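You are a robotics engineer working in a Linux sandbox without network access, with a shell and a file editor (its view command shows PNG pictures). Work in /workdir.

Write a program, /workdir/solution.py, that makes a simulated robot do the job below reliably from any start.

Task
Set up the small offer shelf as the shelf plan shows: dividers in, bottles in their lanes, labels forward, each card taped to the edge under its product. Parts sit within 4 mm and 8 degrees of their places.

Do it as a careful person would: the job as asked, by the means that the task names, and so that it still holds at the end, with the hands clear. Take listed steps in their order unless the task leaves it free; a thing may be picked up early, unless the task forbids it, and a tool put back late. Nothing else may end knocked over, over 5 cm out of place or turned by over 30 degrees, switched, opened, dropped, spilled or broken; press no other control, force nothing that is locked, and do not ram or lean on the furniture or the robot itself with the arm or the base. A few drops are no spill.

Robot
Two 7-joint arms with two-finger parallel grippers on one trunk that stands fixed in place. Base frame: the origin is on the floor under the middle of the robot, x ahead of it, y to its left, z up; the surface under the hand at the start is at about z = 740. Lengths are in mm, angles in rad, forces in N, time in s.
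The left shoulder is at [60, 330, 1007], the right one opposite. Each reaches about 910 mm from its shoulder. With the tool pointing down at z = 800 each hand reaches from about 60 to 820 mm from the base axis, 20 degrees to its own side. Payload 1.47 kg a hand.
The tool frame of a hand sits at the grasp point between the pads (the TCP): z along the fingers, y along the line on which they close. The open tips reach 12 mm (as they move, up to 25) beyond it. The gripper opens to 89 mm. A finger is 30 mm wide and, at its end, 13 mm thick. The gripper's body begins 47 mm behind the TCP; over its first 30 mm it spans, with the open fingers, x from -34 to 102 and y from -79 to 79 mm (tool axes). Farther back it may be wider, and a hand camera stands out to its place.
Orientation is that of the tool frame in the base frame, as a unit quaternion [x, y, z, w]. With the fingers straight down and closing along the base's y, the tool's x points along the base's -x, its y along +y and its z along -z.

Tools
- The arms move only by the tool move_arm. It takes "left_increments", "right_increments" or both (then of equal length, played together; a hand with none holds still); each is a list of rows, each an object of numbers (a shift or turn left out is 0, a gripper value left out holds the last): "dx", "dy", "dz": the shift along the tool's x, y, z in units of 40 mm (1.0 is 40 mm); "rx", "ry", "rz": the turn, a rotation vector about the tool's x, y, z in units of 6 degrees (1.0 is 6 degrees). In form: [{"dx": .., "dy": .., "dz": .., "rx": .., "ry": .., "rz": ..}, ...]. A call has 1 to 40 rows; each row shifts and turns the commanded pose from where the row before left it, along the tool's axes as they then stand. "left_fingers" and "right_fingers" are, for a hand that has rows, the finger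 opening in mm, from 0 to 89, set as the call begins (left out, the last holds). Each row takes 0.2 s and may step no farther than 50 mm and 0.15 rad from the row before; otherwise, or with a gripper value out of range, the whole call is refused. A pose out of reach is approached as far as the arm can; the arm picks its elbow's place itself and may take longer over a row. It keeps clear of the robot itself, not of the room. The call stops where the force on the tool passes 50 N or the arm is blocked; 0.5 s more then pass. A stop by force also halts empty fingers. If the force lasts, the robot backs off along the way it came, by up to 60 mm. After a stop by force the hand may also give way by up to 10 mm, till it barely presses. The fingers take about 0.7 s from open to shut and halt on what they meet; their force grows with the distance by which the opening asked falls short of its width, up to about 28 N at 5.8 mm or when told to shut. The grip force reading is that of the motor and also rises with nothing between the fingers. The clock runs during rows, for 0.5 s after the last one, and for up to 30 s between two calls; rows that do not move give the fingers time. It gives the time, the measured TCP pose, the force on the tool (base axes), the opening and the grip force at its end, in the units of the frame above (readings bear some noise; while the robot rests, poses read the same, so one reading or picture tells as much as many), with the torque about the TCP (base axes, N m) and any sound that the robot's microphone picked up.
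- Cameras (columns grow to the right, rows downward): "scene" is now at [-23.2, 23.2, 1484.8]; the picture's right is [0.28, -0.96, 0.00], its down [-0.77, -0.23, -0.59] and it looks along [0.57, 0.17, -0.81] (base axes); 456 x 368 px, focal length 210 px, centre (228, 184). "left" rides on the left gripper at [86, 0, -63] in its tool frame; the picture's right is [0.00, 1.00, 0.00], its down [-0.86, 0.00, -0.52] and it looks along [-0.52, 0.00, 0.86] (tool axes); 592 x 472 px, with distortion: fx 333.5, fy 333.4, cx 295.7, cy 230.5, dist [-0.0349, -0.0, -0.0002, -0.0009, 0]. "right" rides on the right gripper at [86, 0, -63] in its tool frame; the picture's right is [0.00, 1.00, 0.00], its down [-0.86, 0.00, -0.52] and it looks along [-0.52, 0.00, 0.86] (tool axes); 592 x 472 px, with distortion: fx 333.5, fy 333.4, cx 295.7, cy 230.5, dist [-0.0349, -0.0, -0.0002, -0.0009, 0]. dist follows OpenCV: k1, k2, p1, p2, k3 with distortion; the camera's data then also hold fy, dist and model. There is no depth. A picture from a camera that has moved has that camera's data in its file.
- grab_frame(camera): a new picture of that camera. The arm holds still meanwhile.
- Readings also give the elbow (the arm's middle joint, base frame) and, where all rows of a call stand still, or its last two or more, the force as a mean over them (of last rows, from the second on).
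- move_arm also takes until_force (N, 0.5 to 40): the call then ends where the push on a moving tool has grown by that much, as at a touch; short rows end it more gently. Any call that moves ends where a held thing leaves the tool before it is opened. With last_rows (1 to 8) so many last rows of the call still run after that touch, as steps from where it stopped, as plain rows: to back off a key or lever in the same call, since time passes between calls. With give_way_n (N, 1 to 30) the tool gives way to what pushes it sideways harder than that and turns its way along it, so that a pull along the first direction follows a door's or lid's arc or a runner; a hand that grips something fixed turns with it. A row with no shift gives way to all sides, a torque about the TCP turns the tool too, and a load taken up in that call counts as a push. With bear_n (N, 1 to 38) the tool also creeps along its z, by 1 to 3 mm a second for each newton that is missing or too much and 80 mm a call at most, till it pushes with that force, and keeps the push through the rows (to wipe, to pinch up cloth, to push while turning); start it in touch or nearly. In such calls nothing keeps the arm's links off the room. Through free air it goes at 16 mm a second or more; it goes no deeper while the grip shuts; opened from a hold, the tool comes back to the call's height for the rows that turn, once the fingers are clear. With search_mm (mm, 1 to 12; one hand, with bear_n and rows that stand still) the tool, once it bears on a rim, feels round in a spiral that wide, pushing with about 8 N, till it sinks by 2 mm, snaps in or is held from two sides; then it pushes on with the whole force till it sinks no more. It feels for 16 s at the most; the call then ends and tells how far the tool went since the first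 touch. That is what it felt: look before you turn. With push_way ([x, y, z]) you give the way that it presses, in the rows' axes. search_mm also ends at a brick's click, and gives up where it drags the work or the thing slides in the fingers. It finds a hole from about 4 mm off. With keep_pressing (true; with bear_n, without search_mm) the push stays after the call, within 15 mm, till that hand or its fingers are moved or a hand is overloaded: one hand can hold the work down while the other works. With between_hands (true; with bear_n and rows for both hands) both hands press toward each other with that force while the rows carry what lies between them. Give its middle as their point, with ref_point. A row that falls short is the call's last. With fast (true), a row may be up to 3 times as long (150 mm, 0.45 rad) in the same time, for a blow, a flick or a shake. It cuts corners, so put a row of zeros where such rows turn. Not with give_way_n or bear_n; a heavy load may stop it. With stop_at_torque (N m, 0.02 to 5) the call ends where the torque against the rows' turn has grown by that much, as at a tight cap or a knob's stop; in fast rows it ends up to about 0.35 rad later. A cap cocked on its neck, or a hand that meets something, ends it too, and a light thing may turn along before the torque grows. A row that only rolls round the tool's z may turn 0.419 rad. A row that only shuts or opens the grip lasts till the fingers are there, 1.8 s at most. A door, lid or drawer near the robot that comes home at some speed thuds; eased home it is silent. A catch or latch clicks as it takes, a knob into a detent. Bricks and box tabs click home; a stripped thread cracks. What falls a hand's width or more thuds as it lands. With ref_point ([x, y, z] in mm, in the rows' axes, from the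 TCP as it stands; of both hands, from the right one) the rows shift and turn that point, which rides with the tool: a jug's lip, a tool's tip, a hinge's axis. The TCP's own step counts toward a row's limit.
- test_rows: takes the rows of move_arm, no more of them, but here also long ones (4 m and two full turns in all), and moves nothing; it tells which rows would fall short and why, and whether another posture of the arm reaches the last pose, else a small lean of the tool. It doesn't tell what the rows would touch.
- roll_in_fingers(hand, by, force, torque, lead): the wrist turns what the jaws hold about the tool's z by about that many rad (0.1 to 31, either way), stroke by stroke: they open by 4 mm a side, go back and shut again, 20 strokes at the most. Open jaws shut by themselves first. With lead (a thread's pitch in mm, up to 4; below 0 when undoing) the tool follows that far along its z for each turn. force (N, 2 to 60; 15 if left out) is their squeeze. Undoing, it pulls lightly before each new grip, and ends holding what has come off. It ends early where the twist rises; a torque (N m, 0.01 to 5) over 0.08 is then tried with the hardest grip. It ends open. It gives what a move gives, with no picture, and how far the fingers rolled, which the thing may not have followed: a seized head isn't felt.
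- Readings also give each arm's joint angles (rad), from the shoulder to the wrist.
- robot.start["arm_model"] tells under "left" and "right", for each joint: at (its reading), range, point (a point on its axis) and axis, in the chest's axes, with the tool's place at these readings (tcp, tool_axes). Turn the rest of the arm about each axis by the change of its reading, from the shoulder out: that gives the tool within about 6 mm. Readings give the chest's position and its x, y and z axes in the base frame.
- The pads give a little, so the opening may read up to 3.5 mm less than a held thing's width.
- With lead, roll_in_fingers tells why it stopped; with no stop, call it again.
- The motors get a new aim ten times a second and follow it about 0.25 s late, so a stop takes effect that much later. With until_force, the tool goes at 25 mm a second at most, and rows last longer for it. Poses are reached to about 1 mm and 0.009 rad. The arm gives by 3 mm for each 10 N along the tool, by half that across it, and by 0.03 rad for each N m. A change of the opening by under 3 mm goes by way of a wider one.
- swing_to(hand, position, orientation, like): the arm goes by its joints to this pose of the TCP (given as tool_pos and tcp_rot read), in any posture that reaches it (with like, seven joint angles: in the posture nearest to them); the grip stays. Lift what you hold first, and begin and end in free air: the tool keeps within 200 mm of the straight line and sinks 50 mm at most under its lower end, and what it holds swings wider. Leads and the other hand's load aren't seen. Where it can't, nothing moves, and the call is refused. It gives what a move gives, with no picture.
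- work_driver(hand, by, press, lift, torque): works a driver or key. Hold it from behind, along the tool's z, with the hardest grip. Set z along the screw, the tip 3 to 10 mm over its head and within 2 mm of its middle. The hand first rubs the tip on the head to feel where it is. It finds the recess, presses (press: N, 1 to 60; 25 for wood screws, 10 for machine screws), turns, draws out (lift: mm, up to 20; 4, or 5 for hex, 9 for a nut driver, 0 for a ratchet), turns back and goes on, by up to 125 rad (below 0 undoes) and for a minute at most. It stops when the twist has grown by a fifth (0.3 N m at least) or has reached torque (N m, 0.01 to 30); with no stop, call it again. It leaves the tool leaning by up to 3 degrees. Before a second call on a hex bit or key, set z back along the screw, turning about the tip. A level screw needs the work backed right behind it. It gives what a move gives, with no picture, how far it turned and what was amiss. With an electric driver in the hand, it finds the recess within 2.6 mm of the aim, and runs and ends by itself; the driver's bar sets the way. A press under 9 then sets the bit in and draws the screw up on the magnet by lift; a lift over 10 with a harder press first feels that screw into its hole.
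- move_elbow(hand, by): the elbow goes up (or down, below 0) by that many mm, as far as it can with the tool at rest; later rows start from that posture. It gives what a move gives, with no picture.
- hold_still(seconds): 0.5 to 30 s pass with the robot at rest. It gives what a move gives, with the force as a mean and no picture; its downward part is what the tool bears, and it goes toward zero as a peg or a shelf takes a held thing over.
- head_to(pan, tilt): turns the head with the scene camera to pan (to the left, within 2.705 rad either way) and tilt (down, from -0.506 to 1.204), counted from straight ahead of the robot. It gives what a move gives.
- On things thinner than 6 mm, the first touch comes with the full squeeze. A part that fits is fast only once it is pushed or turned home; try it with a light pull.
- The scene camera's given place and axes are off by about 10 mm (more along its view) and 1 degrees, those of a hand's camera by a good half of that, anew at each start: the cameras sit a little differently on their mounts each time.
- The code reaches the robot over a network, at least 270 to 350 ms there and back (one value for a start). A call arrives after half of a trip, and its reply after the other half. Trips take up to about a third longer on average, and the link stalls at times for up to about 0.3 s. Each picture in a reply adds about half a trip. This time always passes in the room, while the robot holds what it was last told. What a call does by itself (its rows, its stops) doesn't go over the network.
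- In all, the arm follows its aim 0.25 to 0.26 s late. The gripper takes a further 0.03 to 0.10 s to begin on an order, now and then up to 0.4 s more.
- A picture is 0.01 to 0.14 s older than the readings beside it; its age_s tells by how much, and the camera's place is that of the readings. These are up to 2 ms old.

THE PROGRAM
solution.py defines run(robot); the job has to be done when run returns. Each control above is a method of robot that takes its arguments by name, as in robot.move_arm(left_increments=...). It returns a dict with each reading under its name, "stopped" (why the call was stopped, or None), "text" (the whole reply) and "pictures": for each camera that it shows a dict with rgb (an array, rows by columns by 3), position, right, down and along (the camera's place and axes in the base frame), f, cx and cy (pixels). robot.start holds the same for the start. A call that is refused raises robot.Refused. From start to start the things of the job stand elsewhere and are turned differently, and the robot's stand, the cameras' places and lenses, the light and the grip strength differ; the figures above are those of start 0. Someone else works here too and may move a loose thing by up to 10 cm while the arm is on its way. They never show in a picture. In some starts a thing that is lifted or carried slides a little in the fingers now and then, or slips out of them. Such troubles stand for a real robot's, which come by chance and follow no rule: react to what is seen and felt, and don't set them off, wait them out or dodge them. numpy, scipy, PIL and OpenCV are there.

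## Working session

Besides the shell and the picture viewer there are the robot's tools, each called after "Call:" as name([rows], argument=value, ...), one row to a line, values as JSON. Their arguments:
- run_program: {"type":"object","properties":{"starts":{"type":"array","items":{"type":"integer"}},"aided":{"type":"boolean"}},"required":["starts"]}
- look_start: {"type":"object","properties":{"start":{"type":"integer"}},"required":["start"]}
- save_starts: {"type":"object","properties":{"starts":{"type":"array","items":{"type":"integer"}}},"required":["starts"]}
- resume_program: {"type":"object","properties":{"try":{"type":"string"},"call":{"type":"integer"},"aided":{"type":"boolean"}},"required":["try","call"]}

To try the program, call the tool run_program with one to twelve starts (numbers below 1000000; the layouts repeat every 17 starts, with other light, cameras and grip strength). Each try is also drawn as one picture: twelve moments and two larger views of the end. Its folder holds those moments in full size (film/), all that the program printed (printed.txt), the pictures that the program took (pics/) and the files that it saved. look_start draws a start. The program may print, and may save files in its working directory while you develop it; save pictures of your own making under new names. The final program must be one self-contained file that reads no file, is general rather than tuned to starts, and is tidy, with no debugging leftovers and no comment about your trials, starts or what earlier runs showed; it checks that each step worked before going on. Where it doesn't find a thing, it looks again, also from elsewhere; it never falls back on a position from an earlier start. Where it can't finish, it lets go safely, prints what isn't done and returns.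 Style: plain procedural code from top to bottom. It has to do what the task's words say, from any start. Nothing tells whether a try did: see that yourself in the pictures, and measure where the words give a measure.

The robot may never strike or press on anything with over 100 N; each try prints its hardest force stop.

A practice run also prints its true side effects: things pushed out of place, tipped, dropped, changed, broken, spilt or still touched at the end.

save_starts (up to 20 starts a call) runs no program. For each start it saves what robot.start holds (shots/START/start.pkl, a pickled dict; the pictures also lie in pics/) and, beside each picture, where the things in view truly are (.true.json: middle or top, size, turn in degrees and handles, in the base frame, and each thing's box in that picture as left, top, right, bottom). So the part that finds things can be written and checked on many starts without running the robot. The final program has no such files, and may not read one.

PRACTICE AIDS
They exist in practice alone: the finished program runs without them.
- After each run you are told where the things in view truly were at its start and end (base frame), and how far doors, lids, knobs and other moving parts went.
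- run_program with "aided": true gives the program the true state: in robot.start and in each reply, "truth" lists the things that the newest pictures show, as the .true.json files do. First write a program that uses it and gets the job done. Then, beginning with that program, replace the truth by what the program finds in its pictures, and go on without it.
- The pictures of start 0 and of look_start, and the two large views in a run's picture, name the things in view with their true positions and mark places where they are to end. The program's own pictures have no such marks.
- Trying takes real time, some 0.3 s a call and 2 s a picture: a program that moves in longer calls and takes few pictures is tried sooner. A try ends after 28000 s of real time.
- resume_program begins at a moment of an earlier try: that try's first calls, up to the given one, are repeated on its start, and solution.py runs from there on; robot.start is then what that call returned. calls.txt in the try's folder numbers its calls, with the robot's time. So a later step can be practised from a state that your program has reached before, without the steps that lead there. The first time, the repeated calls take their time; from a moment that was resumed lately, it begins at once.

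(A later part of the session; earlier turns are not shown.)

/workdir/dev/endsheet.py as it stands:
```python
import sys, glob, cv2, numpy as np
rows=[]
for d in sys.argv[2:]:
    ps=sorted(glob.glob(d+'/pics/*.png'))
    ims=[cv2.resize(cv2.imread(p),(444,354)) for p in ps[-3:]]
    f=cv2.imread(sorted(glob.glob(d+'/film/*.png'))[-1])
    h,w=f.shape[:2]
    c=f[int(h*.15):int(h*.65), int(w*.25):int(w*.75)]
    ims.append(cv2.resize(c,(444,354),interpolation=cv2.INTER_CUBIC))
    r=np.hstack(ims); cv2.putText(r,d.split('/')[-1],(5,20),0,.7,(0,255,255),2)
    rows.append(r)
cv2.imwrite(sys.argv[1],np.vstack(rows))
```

View /workdir/dev/m1.png

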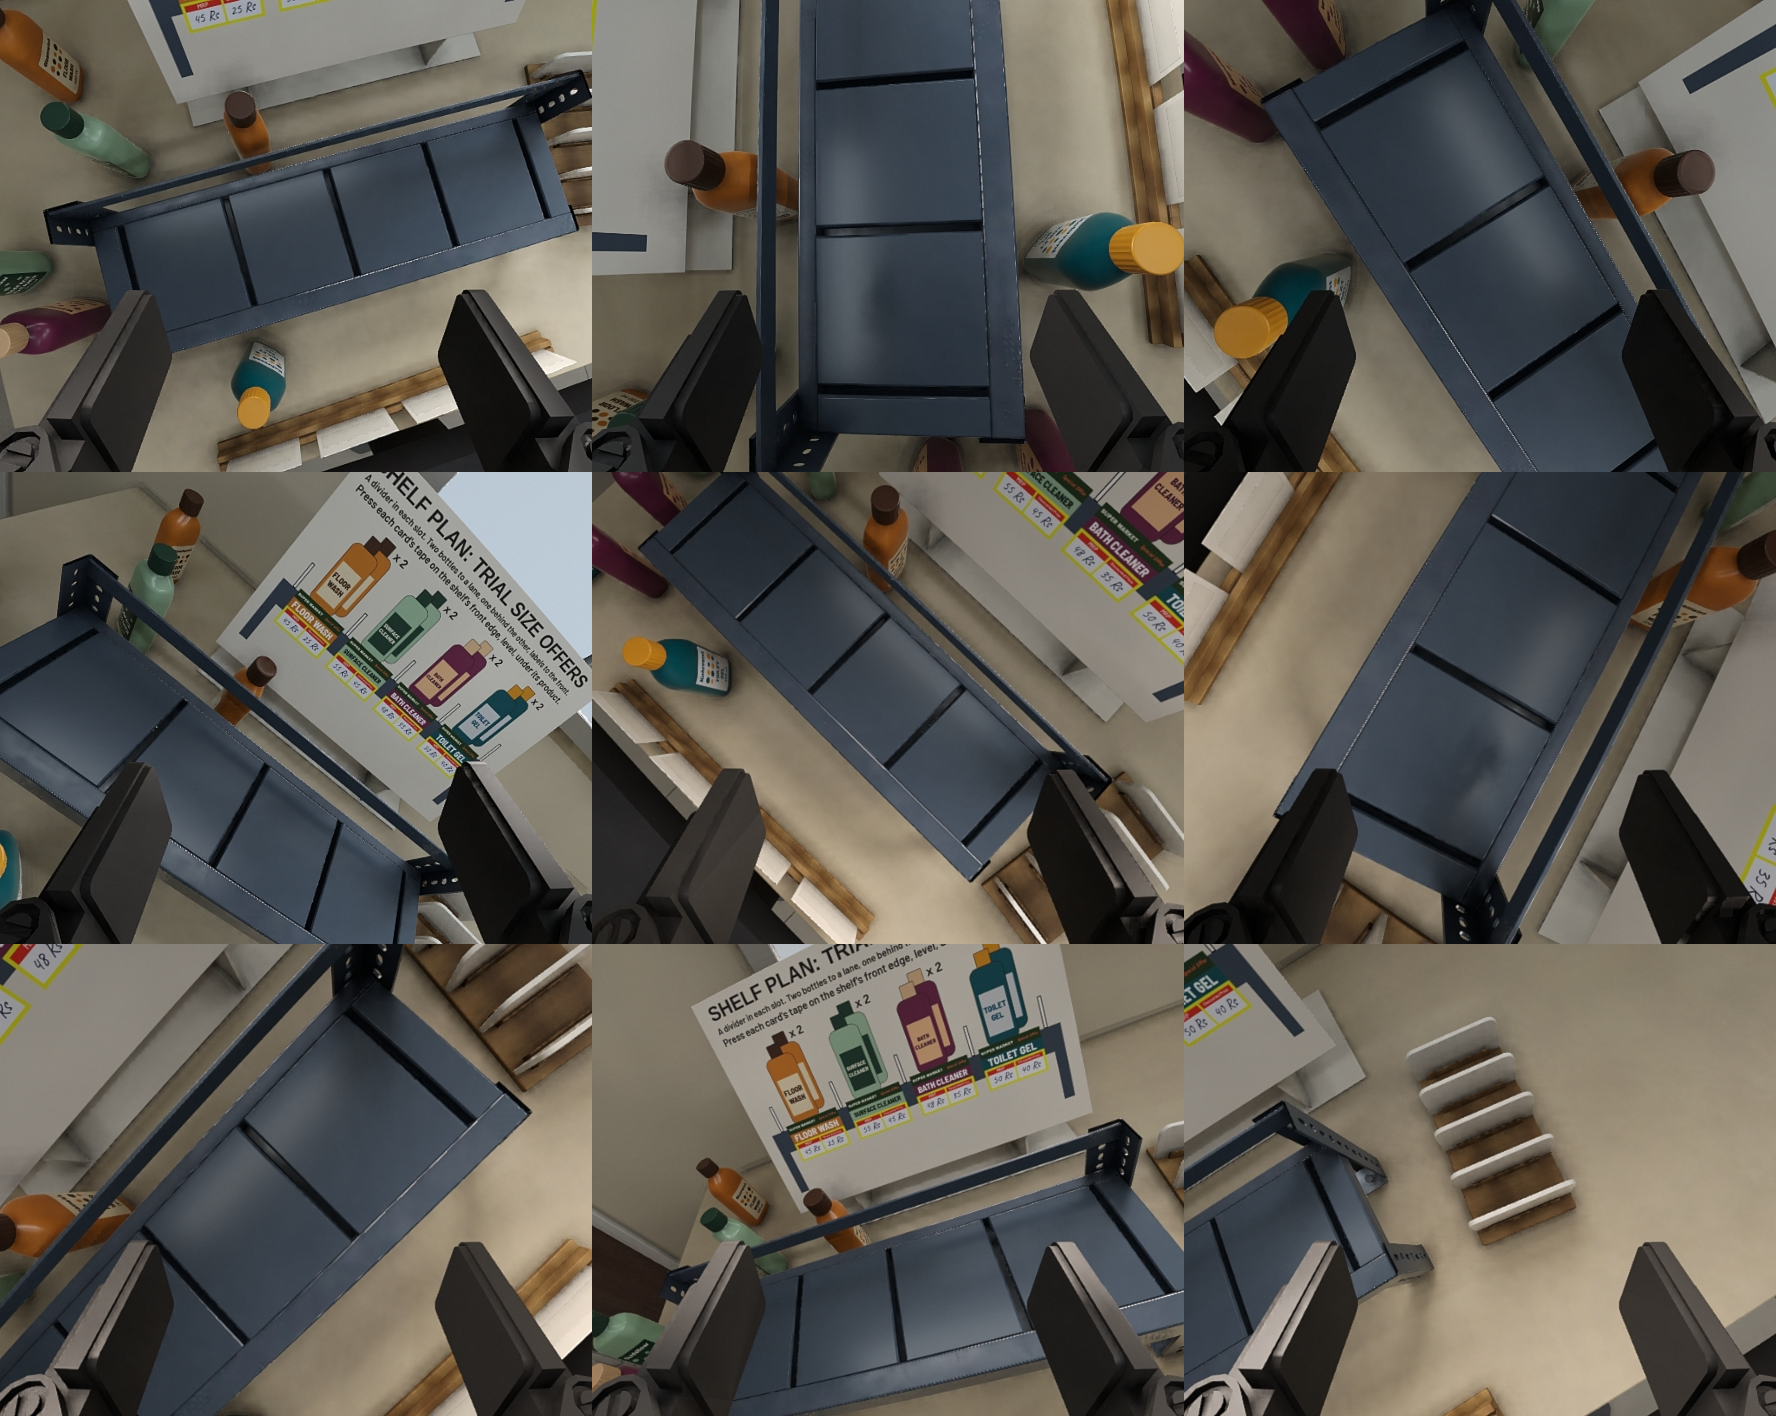

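Call:
run_program(starts=[75,76,77,78,79,80])

```text
start 75: the program ran to its end; ended at 1789 s after 627 calls; force stops 0; side effects: none; picture: runs/032_start75/film.png
truly, at the start (base frame, mm): shelf divider middle [495.0, -381.0, 775.0], turned -11.0 degrees; shelf divider middle [544.0, -391.0, 775.0], turned -11.0 degrees; shelf divider middle [593.0, -401.0, 775.0], turned -11.0 degrees; shelf divider middle [642.0, -410.0, 775.0], turned -11.0 degrees; shelf divider middle [691.0, -420.0, 775.0], turned -11.0 degrees; small floor wash bottle middle [466.0, 37.0, 816.0], turned 112.0 degrees; small floor wash bottle middle [590.0, 255.0, 816.0], turned 31.0 degrees; small surface cleaner bottle middle [479.0, 340.0, 816.0], turned -50.0 degrees; small surface cleaner bottle middle [709.0, -21.0, 816.0], turned -36.0 degrees; small bath cleaner bottle middle [820.0, 235.0, 816.0], turned 81.0 degrees; small bath cleaner bottle middle [441.0, 258.0, 816.0], turned -101.0 degrees; small toilet gel bottle middle [366.0, 229.0, 816.0], turned -122.0 degrees; small toilet gel bottle middle [484.0, 120.0, 816.0], turned 91.0 degrees; floor wash card middle [388.0, -171.0, 778.0], turned -93.0 degrees; surface cleaner card middle [400.0, 53.0, 778.0], turned -93.0 degrees; bath cleaner card middle [382.0, -282.0, 778.0], turned -93.0 degrees
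truly, at the end (base frame, mm): shelf divider middle [598.0, -274.0, 860.0], turned 90.0 degrees; shelf divider middle [599.0, -166.0, 860.0], turned 90.0 degrees; shelf divider middle [599.0, 158.0, 860.0], turned -90.0 degrees; shelf divider middle [599.0, 50.0, 860.0], turned 90.0 degrees; shelf divider middle [600.0, -58.0, 860.0], turned 90.0 degrees; small floor wash bottle middle [643.0, 102.0, 921.0], turned -89.0 degrees; small floor wash bottle middle [598.0, 104.0, 921.0], turned -90.0 degrees; small surface cleaner bottle middle [597.0, -4.0, 921.0], turned -89.0 degrees; small surface cleaner bottle middle [642.0, -5.0, 921.0], turned -89.0 degrees; small bath cleaner bottle middle [598.0, -112.0, 921.0], turned -90.0 degrees; small bath cleaner bottle middle [642.0, -112.0, 921.0], turned -90.0 degrees; small toilet gel bottle middle [598.0, -221.0, 921.0], turned -90.0 degrees; small toilet gel bottle middle [643.0, -220.0, 921.0], turned -90.0 degrees; floor wash card middle [519.0, 103.0, 820.0], turned -90.0 degrees; surface cleaner card middle [520.0, -5.0, 820.0], turned -90.0 degrees; bath cleaner card middle [520.0, -113.0, 819.0], turned -90.0 degrees
510 s: a move was stopped: stopped in row 6 (left hand): the held thing left the tool; the commanded pose is now the measured one
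915 s: no way is found to move the bath cleaner bottle
The shelf is set up.

start 76: the program ran to its end; ended at 1734 s after 625 calls; force stops 0; side effects: none; picture: runs/032_start76/film.png
truly, at the start (base frame, mm): shelf divider middle [490.0, -492.0, 775.0], turned -3.0 degrees; shelf divider middle [540.0, -495.0, 775.0], turned -3.0 degrees; shelf divider middle [590.0, -498.0, 775.0], turned -3.0 degrees; shelf divider middle [640.0, -501.0, 775.0], turned -3.0 degrees; shelf divider middle [690.0, -504.0, 775.0], turned -3.0 degrees; small floor wash bottle middle [577.0, 263.0, 816.0], turned -180.0 degrees; small floor wash bottle middle [600.0, 194.0, 816.0], turned 87.0 degrees; small surface cleaner bottle middle [721.0, 300.0, 816.0], turned 26.0 degrees; small surface cleaner bottle middle [402.0, 251.0, 816.0], turned -80.0 degrees; small bath cleaner bottle middle [845.0, 171.0, 816.0], turned -166.0 degrees; small bath cleaner bottle middle [698.0, 72.0, 817.0], turned -25.0 degrees; small toilet gel bottle middle [461.0, 116.0, 816.0], turned 158.0 degrees; small toilet gel bottle middle [694.0, 220.0, 816.0], turned -85.0 degrees; floor wash card middle [471.0, -223.0, 778.0], turned -98.0 degrees; surface cleaner card middle [502.0, -1.0, 778.0], turned -98.0 degrees; bath cleaner card middle [456.0, -334.0, 778.0], turned -98.0 degrees
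truly, at the end (base frame, mm): shelf divider middle [599.0, -324.0, 860.0], turned 90.0 degrees; shelf divider middle [599.0, -216.0, 860.0], turned 90.0 degrees; shelf divider middle [597.0, 108.0, 860.0], turned -90.0 degrees; shelf divider middle [598.0, 0.0, 860.0], turned -90.0 degrees; shelf divider middle [599.0, -108.0, 860.0], turned -90.0 degrees; small floor wash bottle middle [596.0, 55.0, 921.0], turned -90.0 degrees; small floor wash bottle middle [642.0, 53.0, 921.0], turned -90.0 degrees; small surface cleaner bottle middle [597.0, -54.0, 921.0], turned -89.0 degrees; small surface cleaner bottle middle [641.0, -53.0, 921.0], turned -91.0 degrees; small bath cleaner bottle middle [598.0, -163.0, 921.0], turned -90.0 degrees; small bath cleaner bottle middle [643.0, -161.0, 921.0], turned -90.0 degrees; small toilet gel bottle middle [642.0, -270.0, 921.0], turned -90.0 degrees; small toilet gel bottle middle [598.0, -269.0, 921.0], turned -90.0 degrees; floor wash card middle [519.0, 55.0, 819.0], turned -90.0 degrees; surface cleaner card middle [520.0, -55.0, 819.0], turned -90.0 degrees; bath cleaner card middle [520.0, -163.0, 820.0], turned -90.0 degrees
The shelf is set up.

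start 77: the program ran to its end; ended at 1885 s after 670 calls; force stops 0; side effects: none; picture: runs/032_start77/film.png
truly, at the start (base frame, mm): shelf divider middle [375.0, -354.0, 775.0], turned -13.0 degrees; shelf divider middle [423.0, -365.0, 775.0], turned -13.0 degrees; shelf divider middle [472.0, -377.0, 775.0], turned -13.0 degrees; shelf divider middle [521.0, -388.0, 775.0], turned -13.0 degrees; shelf divider middle [569.0, -399.0, 775.0], turned -13.0 degrees; small floor wash bottle middle [611.0, 116.0, 816.0], turned -55.0 degrees; small floor wash bottle middle [502.0, 329.0, 816.0], turned 158.0 degrees; small surface cleaner bottle middle [578.0, 358.0, 816.0], turned -77.0 degrees; small surface cleaner bottle middle [396.0, 89.0, 816.0], turned -124.0 degrees; small bath cleaner bottle middle [685.0, 260.0, 816.0], turned 11.0 degrees; small bath cleaner bottle middle [319.0, 390.0, 816.0], turned -142.0 degrees; small toilet gel bottle middle [401.0, 331.0, 816.0], turned -155.0 degrees; small toilet gel bottle middle [362.0, 220.0, 816.0], turned -161.0 degrees; floor wash card middle [265.0, 29.0, 778.0], turned -91.0 degrees; surface cleaner card middle [269.0, 253.0, 778.0], turned -91.0 degrees; bath cleaner card middle [263.0, -83.0, 778.0], turned -91.0 degrees
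truly, at the end (base frame, mm): shelf divider middle [498.0, -224.0, 860.0], turned 90.0 degrees; shelf divider middle [500.0, -116.0, 860.0], turned 90.0 degrees; shelf divider middle [498.0, -8.0, 860.0], turned -90.0 degrees; shelf divider middle [500.0, 208.0, 860.0], turned 90.0 degrees; shelf divider middle [497.0, 100.0, 860.0], turned 90.0 degrees; small floor wash bottle middle [542.0, 153.0, 921.0], turned -89.0 degrees; small floor wash bottle middle [498.0, 153.0, 921.0], turned -90.0 degrees; small surface cleaner bottle middle [499.0, 46.0, 921.0], turned -90.0 degrees; small surface cleaner bottle middle [542.0, 46.0, 921.0], turned -90.0 degrees; small bath cleaner bottle middle [543.0, -63.0, 921.0], turned -90.0 degrees; small bath cleaner bottle middle [496.0, -61.0, 921.0], turned -90.0 degrees; small toilet gel bottle middle [496.0, -171.0, 921.0], turned -90.0 degrees; small toilet gel bottle middle [542.0, -171.0, 921.0], turned -90.0 degrees; floor wash card middle [420.0, 154.0, 819.0], turned -90.0 degrees; surface cleaner card middle [419.0, 45.0, 818.0], turned -90.0 degrees; bath cleaner card middle [420.0, -62.0, 818.0], turned -90.0 degrees
766 s: a move was stopped: stopped in row 33 (left hand): the held thing left the tool; the commanded pose is now the measured one
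1053 s: no way is found to move the surface cleaner bottle
1121 s: a move was stopped: stopped in row 7 (left hand): the held thing left the tool; the commanded pose is now the measured one
The shelf is set up.

start 78: the program ran to its end; ended at 1648 s after 599 calls; force stops 0; side effects: none; picture: runs/032_start78/film.png
truly, at the start (base frame, mm): shelf divider middle [368.0, -472.0, 775.0], turned -22.0 degrees; shelf divider middle [414.0, -491.0, 775.0], turned -22.0 degrees; shelf divider middle [460.0, -510.0, 775.0], turned -22.0 degrees; shelf divider middle [507.0, -528.0, 775.0], turned -22.0 degrees; shelf divider middle [553.0, -547.0, 775.0], turned -22.0 degrees; small floor wash bottle middle [356.0, 236.0, 816.0], turned 76.0 degrees; small floor wash bottle middle [542.0, 258.0, 816.0], turned -162.0 degrees; small surface cleaner bottle middle [667.0, 58.0, 816.0], turned -72.0 degrees; small surface cleaner bottle middle [581.0, 164.0, 816.0], turned -107.0 degrees; small bath cleaner bottle middle [772.0, 232.0, 816.0], turned -139.0 degrees; small bath cleaner bottle middle [482.0, 174.0, 816.0], turned -70.0 degrees; small toilet gel bottle middle [360.0, 130.0, 816.0], turned -179.0 degrees; small toilet gel bottle middle [408.0, -40.0, 816.0], turned 114.0 degrees; floor wash card middle [323.0, -221.0, 778.0], turned -92.0 degrees; surface cleaner card middle [332.0, 3.0, 778.0], turned -92.0 degrees; bath cleaner card middle [319.0, -333.0, 778.0], turned -92.0 degrees
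truly, at the end (base frame, mm): shelf divider middle [548.0, -158.0, 860.0], turned 90.0 degrees; shelf divider middle [549.0, -50.0, 860.0], turned -90.0 degrees; shelf divider middle [549.0, 58.0, 860.0], turned -90.0 degrees; shelf divider middle [548.0, -374.0, 860.0], turned -90.0 degrees; shelf divider middle [548.0, -266.0, 860.0], turned 90.0 degrees; small floor wash bottle middle [548.0, 4.0, 921.0], turned -89.0 degrees; small floor wash bottle middle [593.0, 4.0, 921.0], turned -90.0 degrees; small surface cleaner bottle middle [592.0, -104.0, 921.0], turned -90.0 degrees; small surface cleaner bottle middle [548.0, -105.0, 921.0], turned -89.0 degrees; small bath cleaner bottle middle [548.0, -213.0, 921.0], turned -90.0 degrees; small bath cleaner bottle middle [591.0, -211.0, 921.0], turned -89.0 degrees; small toilet gel bottle middle [546.0, -319.0, 921.0], turned -89.0 degrees; small toilet gel bottle middle [592.0, -321.0, 921.0], turned -88.0 degrees; floor wash card middle [469.0, 4.0, 819.0], turned -90.0 degrees; surface cleaner card middle [470.0, -104.0, 819.0], turned -90.0 degrees; bath cleaner card middle [470.0, -213.0, 819.0], turned -90.0 degrees
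The shelf is set up.

start 79: the program ran to its end; ended at 1709 s after 609 calls; force stops 0; side effects: none; picture: runs/032_start79/film.png
truly, at the start (base frame, mm): shelf divider middle [469.0, -191.0, 775.0], turned -34.0 degrees; shelf divider middle [511.0, -219.0, 775.0], turned -34.0 degrees; shelf divider middle [552.0, -247.0, 775.0], turned -34.0 degrees; shelf divider middle [594.0, -274.0, 775.0], turned -34.0 degrees; shelf divider middle [636.0, -302.0, 775.0], turned -34.0 degrees; small floor wash bottle middle [625.0, 90.0, 816.0], turned -123.0 degrees; small floor wash bottle middle [583.0, 383.0, 816.0], turned 178.0 degrees; small surface cleaner bottle middle [285.0, 446.0, 816.0], turned 103.0 degrees; small surface cleaner bottle middle [404.0, 464.0, 816.0], turned 48.0 degrees; small bath cleaner bottle middle [380.0, 376.0, 816.0], turned 162.0 degrees; small bath cleaner bottle middle [377.0, 254.0, 816.0], turned 119.0 degrees; small toilet gel bottle middle [510.0, 421.0, 816.0], turned -105.0 degrees; small toilet gel bottle middle [628.0, 449.0, 816.0], turned -138.0 degrees; floor wash card middle [305.0, -77.0, 778.0], turned -94.0 degrees; surface cleaner card middle [319.0, 146.0, 778.0], turned -94.0 degrees; bath cleaner card middle [298.0, -189.0, 778.0], turned -94.0 degrees
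truly, at the end (base frame, mm): shelf divider middle [498.0, 308.0, 860.0], turned 90.0 degrees; shelf divider middle [498.0, -124.0, 860.0], turned 90.0 degrees; shelf divider middle [499.0, 92.0, 860.0], turned -90.0 degrees; shelf divider middle [500.0, -16.0, 860.0], turned -90.0 degrees; shelf divider middle [498.0, 200.0, 860.0], turned -90.0 degrees; small floor wash bottle middle [543.0, 252.0, 921.0], turned -90.0 degrees; small floor wash bottle middle [498.0, 255.0, 921.0], turned -91.0 degrees; small surface cleaner bottle middle [498.0, 146.0, 921.0], turned -90.0 degrees; small surface cleaner bottle middle [541.0, 147.0, 921.0], turned -90.0 degrees; small bath cleaner bottle middle [498.0, 38.0, 921.0], turned -91.0 degrees; small bath cleaner bottle middle [542.0, 37.0, 921.0], turned -90.0 degrees; small toilet gel bottle middle [542.0, -69.0, 921.0], turned -89.0 degrees; small toilet gel bottle middle [497.0, -70.0, 921.0], turned -91.0 degrees; floor wash card middle [419.0, 254.0, 819.0], turned -90.0 degrees; surface cleaner card middle [419.0, 146.0, 819.0], turned -90.0 degrees; bath cleaner card middle [419.0, 38.0, 820.0], turned -90.0 degrees
The shelf is set up.

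start 80: the program ran to its end; ended at 1672 s after 583 calls; force stops 0; side effects: none; picture: runs/032_start80/film.png
truly, at the start (base frame, mm): shelf divider middle [372.0, -362.0, 775.0], turned 8.0 degrees; shelf divider middle [421.0, -355.0, 775.0], turned 8.0 degrees; shelf divider middle [471.0, -348.0, 775.0], turned 8.0 degrees; shelf divider middle [520.0, -341.0, 775.0], turned 8.0 degrees; shelf divider middle [570.0, -334.0, 775.0], turned 8.0 degrees; small floor wash bottle middle [395.0, 113.0, 816.0], turned -91.0 degrees; small floor wash bottle middle [639.0, -14.0, 816.0], turned -166.0 degrees; small surface cleaner bottle middle [670.0, 266.0, 816.0], turned -129.0 degrees; small surface cleaner bottle middle [493.0, 271.0, 816.0], turned 13.0 degrees; small bath cleaner bottle middle [313.0, 296.0, 816.0], turned 138.0 degrees; small bath cleaner bottle middle [312.0, 412.0, 816.0], turned 141.0 degrees; small toilet gel bottle middle [603.0, 374.0, 816.0], turned 106.0 degrees; small toilet gel bottle middle [436.0, 375.0, 816.0], turned -28.0 degrees; floor wash card middle [325.0, -74.0, 778.0], turned -93.0 degrees; surface cleaner card middle [337.0, 150.0, 778.0], turned -93.0 degrees; bath cleaner card middle [319.0, -186.0, 778.0], turned -93.0 degrees
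truly, at the end (base frame, mm): shelf divider middle [499.0, -224.0, 860.0], turned 90.0 degrees; shelf divider middle [500.0, -116.0, 860.0], turned 90.0 degrees; shelf divider middle [499.0, -8.0, 860.0], turned -90.0 degrees; shelf divider middle [498.0, 208.0, 860.0], turned -91.0 degrees; shelf divider middle [499.0, 100.0, 860.0], turned 90.0 degrees; small floor wash bottle middle [498.0, 156.0, 921.0], turned -91.0 degrees; small floor wash bottle middle [542.0, 153.0, 921.0], turned -90.0 degrees; small surface cleaner bottle middle [498.0, 45.0, 921.0], turned -90.0 degrees; small surface cleaner bottle middle [542.0, 45.0, 921.0], turned -90.0 degrees; small bath cleaner bottle middle [541.0, -62.0, 921.0], turned -91.0 degrees; small bath cleaner bottle middle [497.0, -63.0, 921.0], turned -91.0 degrees; small toilet gel bottle middle [499.0, -172.0, 921.0], turned -91.0 degrees; small toilet gel bottle middle [541.0, -170.0, 921.0], turned -90.0 degrees; floor wash card middle [420.0, 155.0, 820.0], turned -90.0 degrees; surface cleaner card middle [420.0, 46.0, 820.0], turned -90.0 degrees; bath cleaner card middle [420.0, -63.0, 819.0], turned -90.0 degrees
The shelf is set up.
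```

```bash
cd /workdir; python3 dev/endsheet.py dev/end_032a.png runs/032_start7{5,6,7}; python3 dev/endsheet.py dev/end_032b.png runs/032_start{78,79,80}; cmp solution.py runs/032_start80/solution.py && echo same
```

```text
same
```

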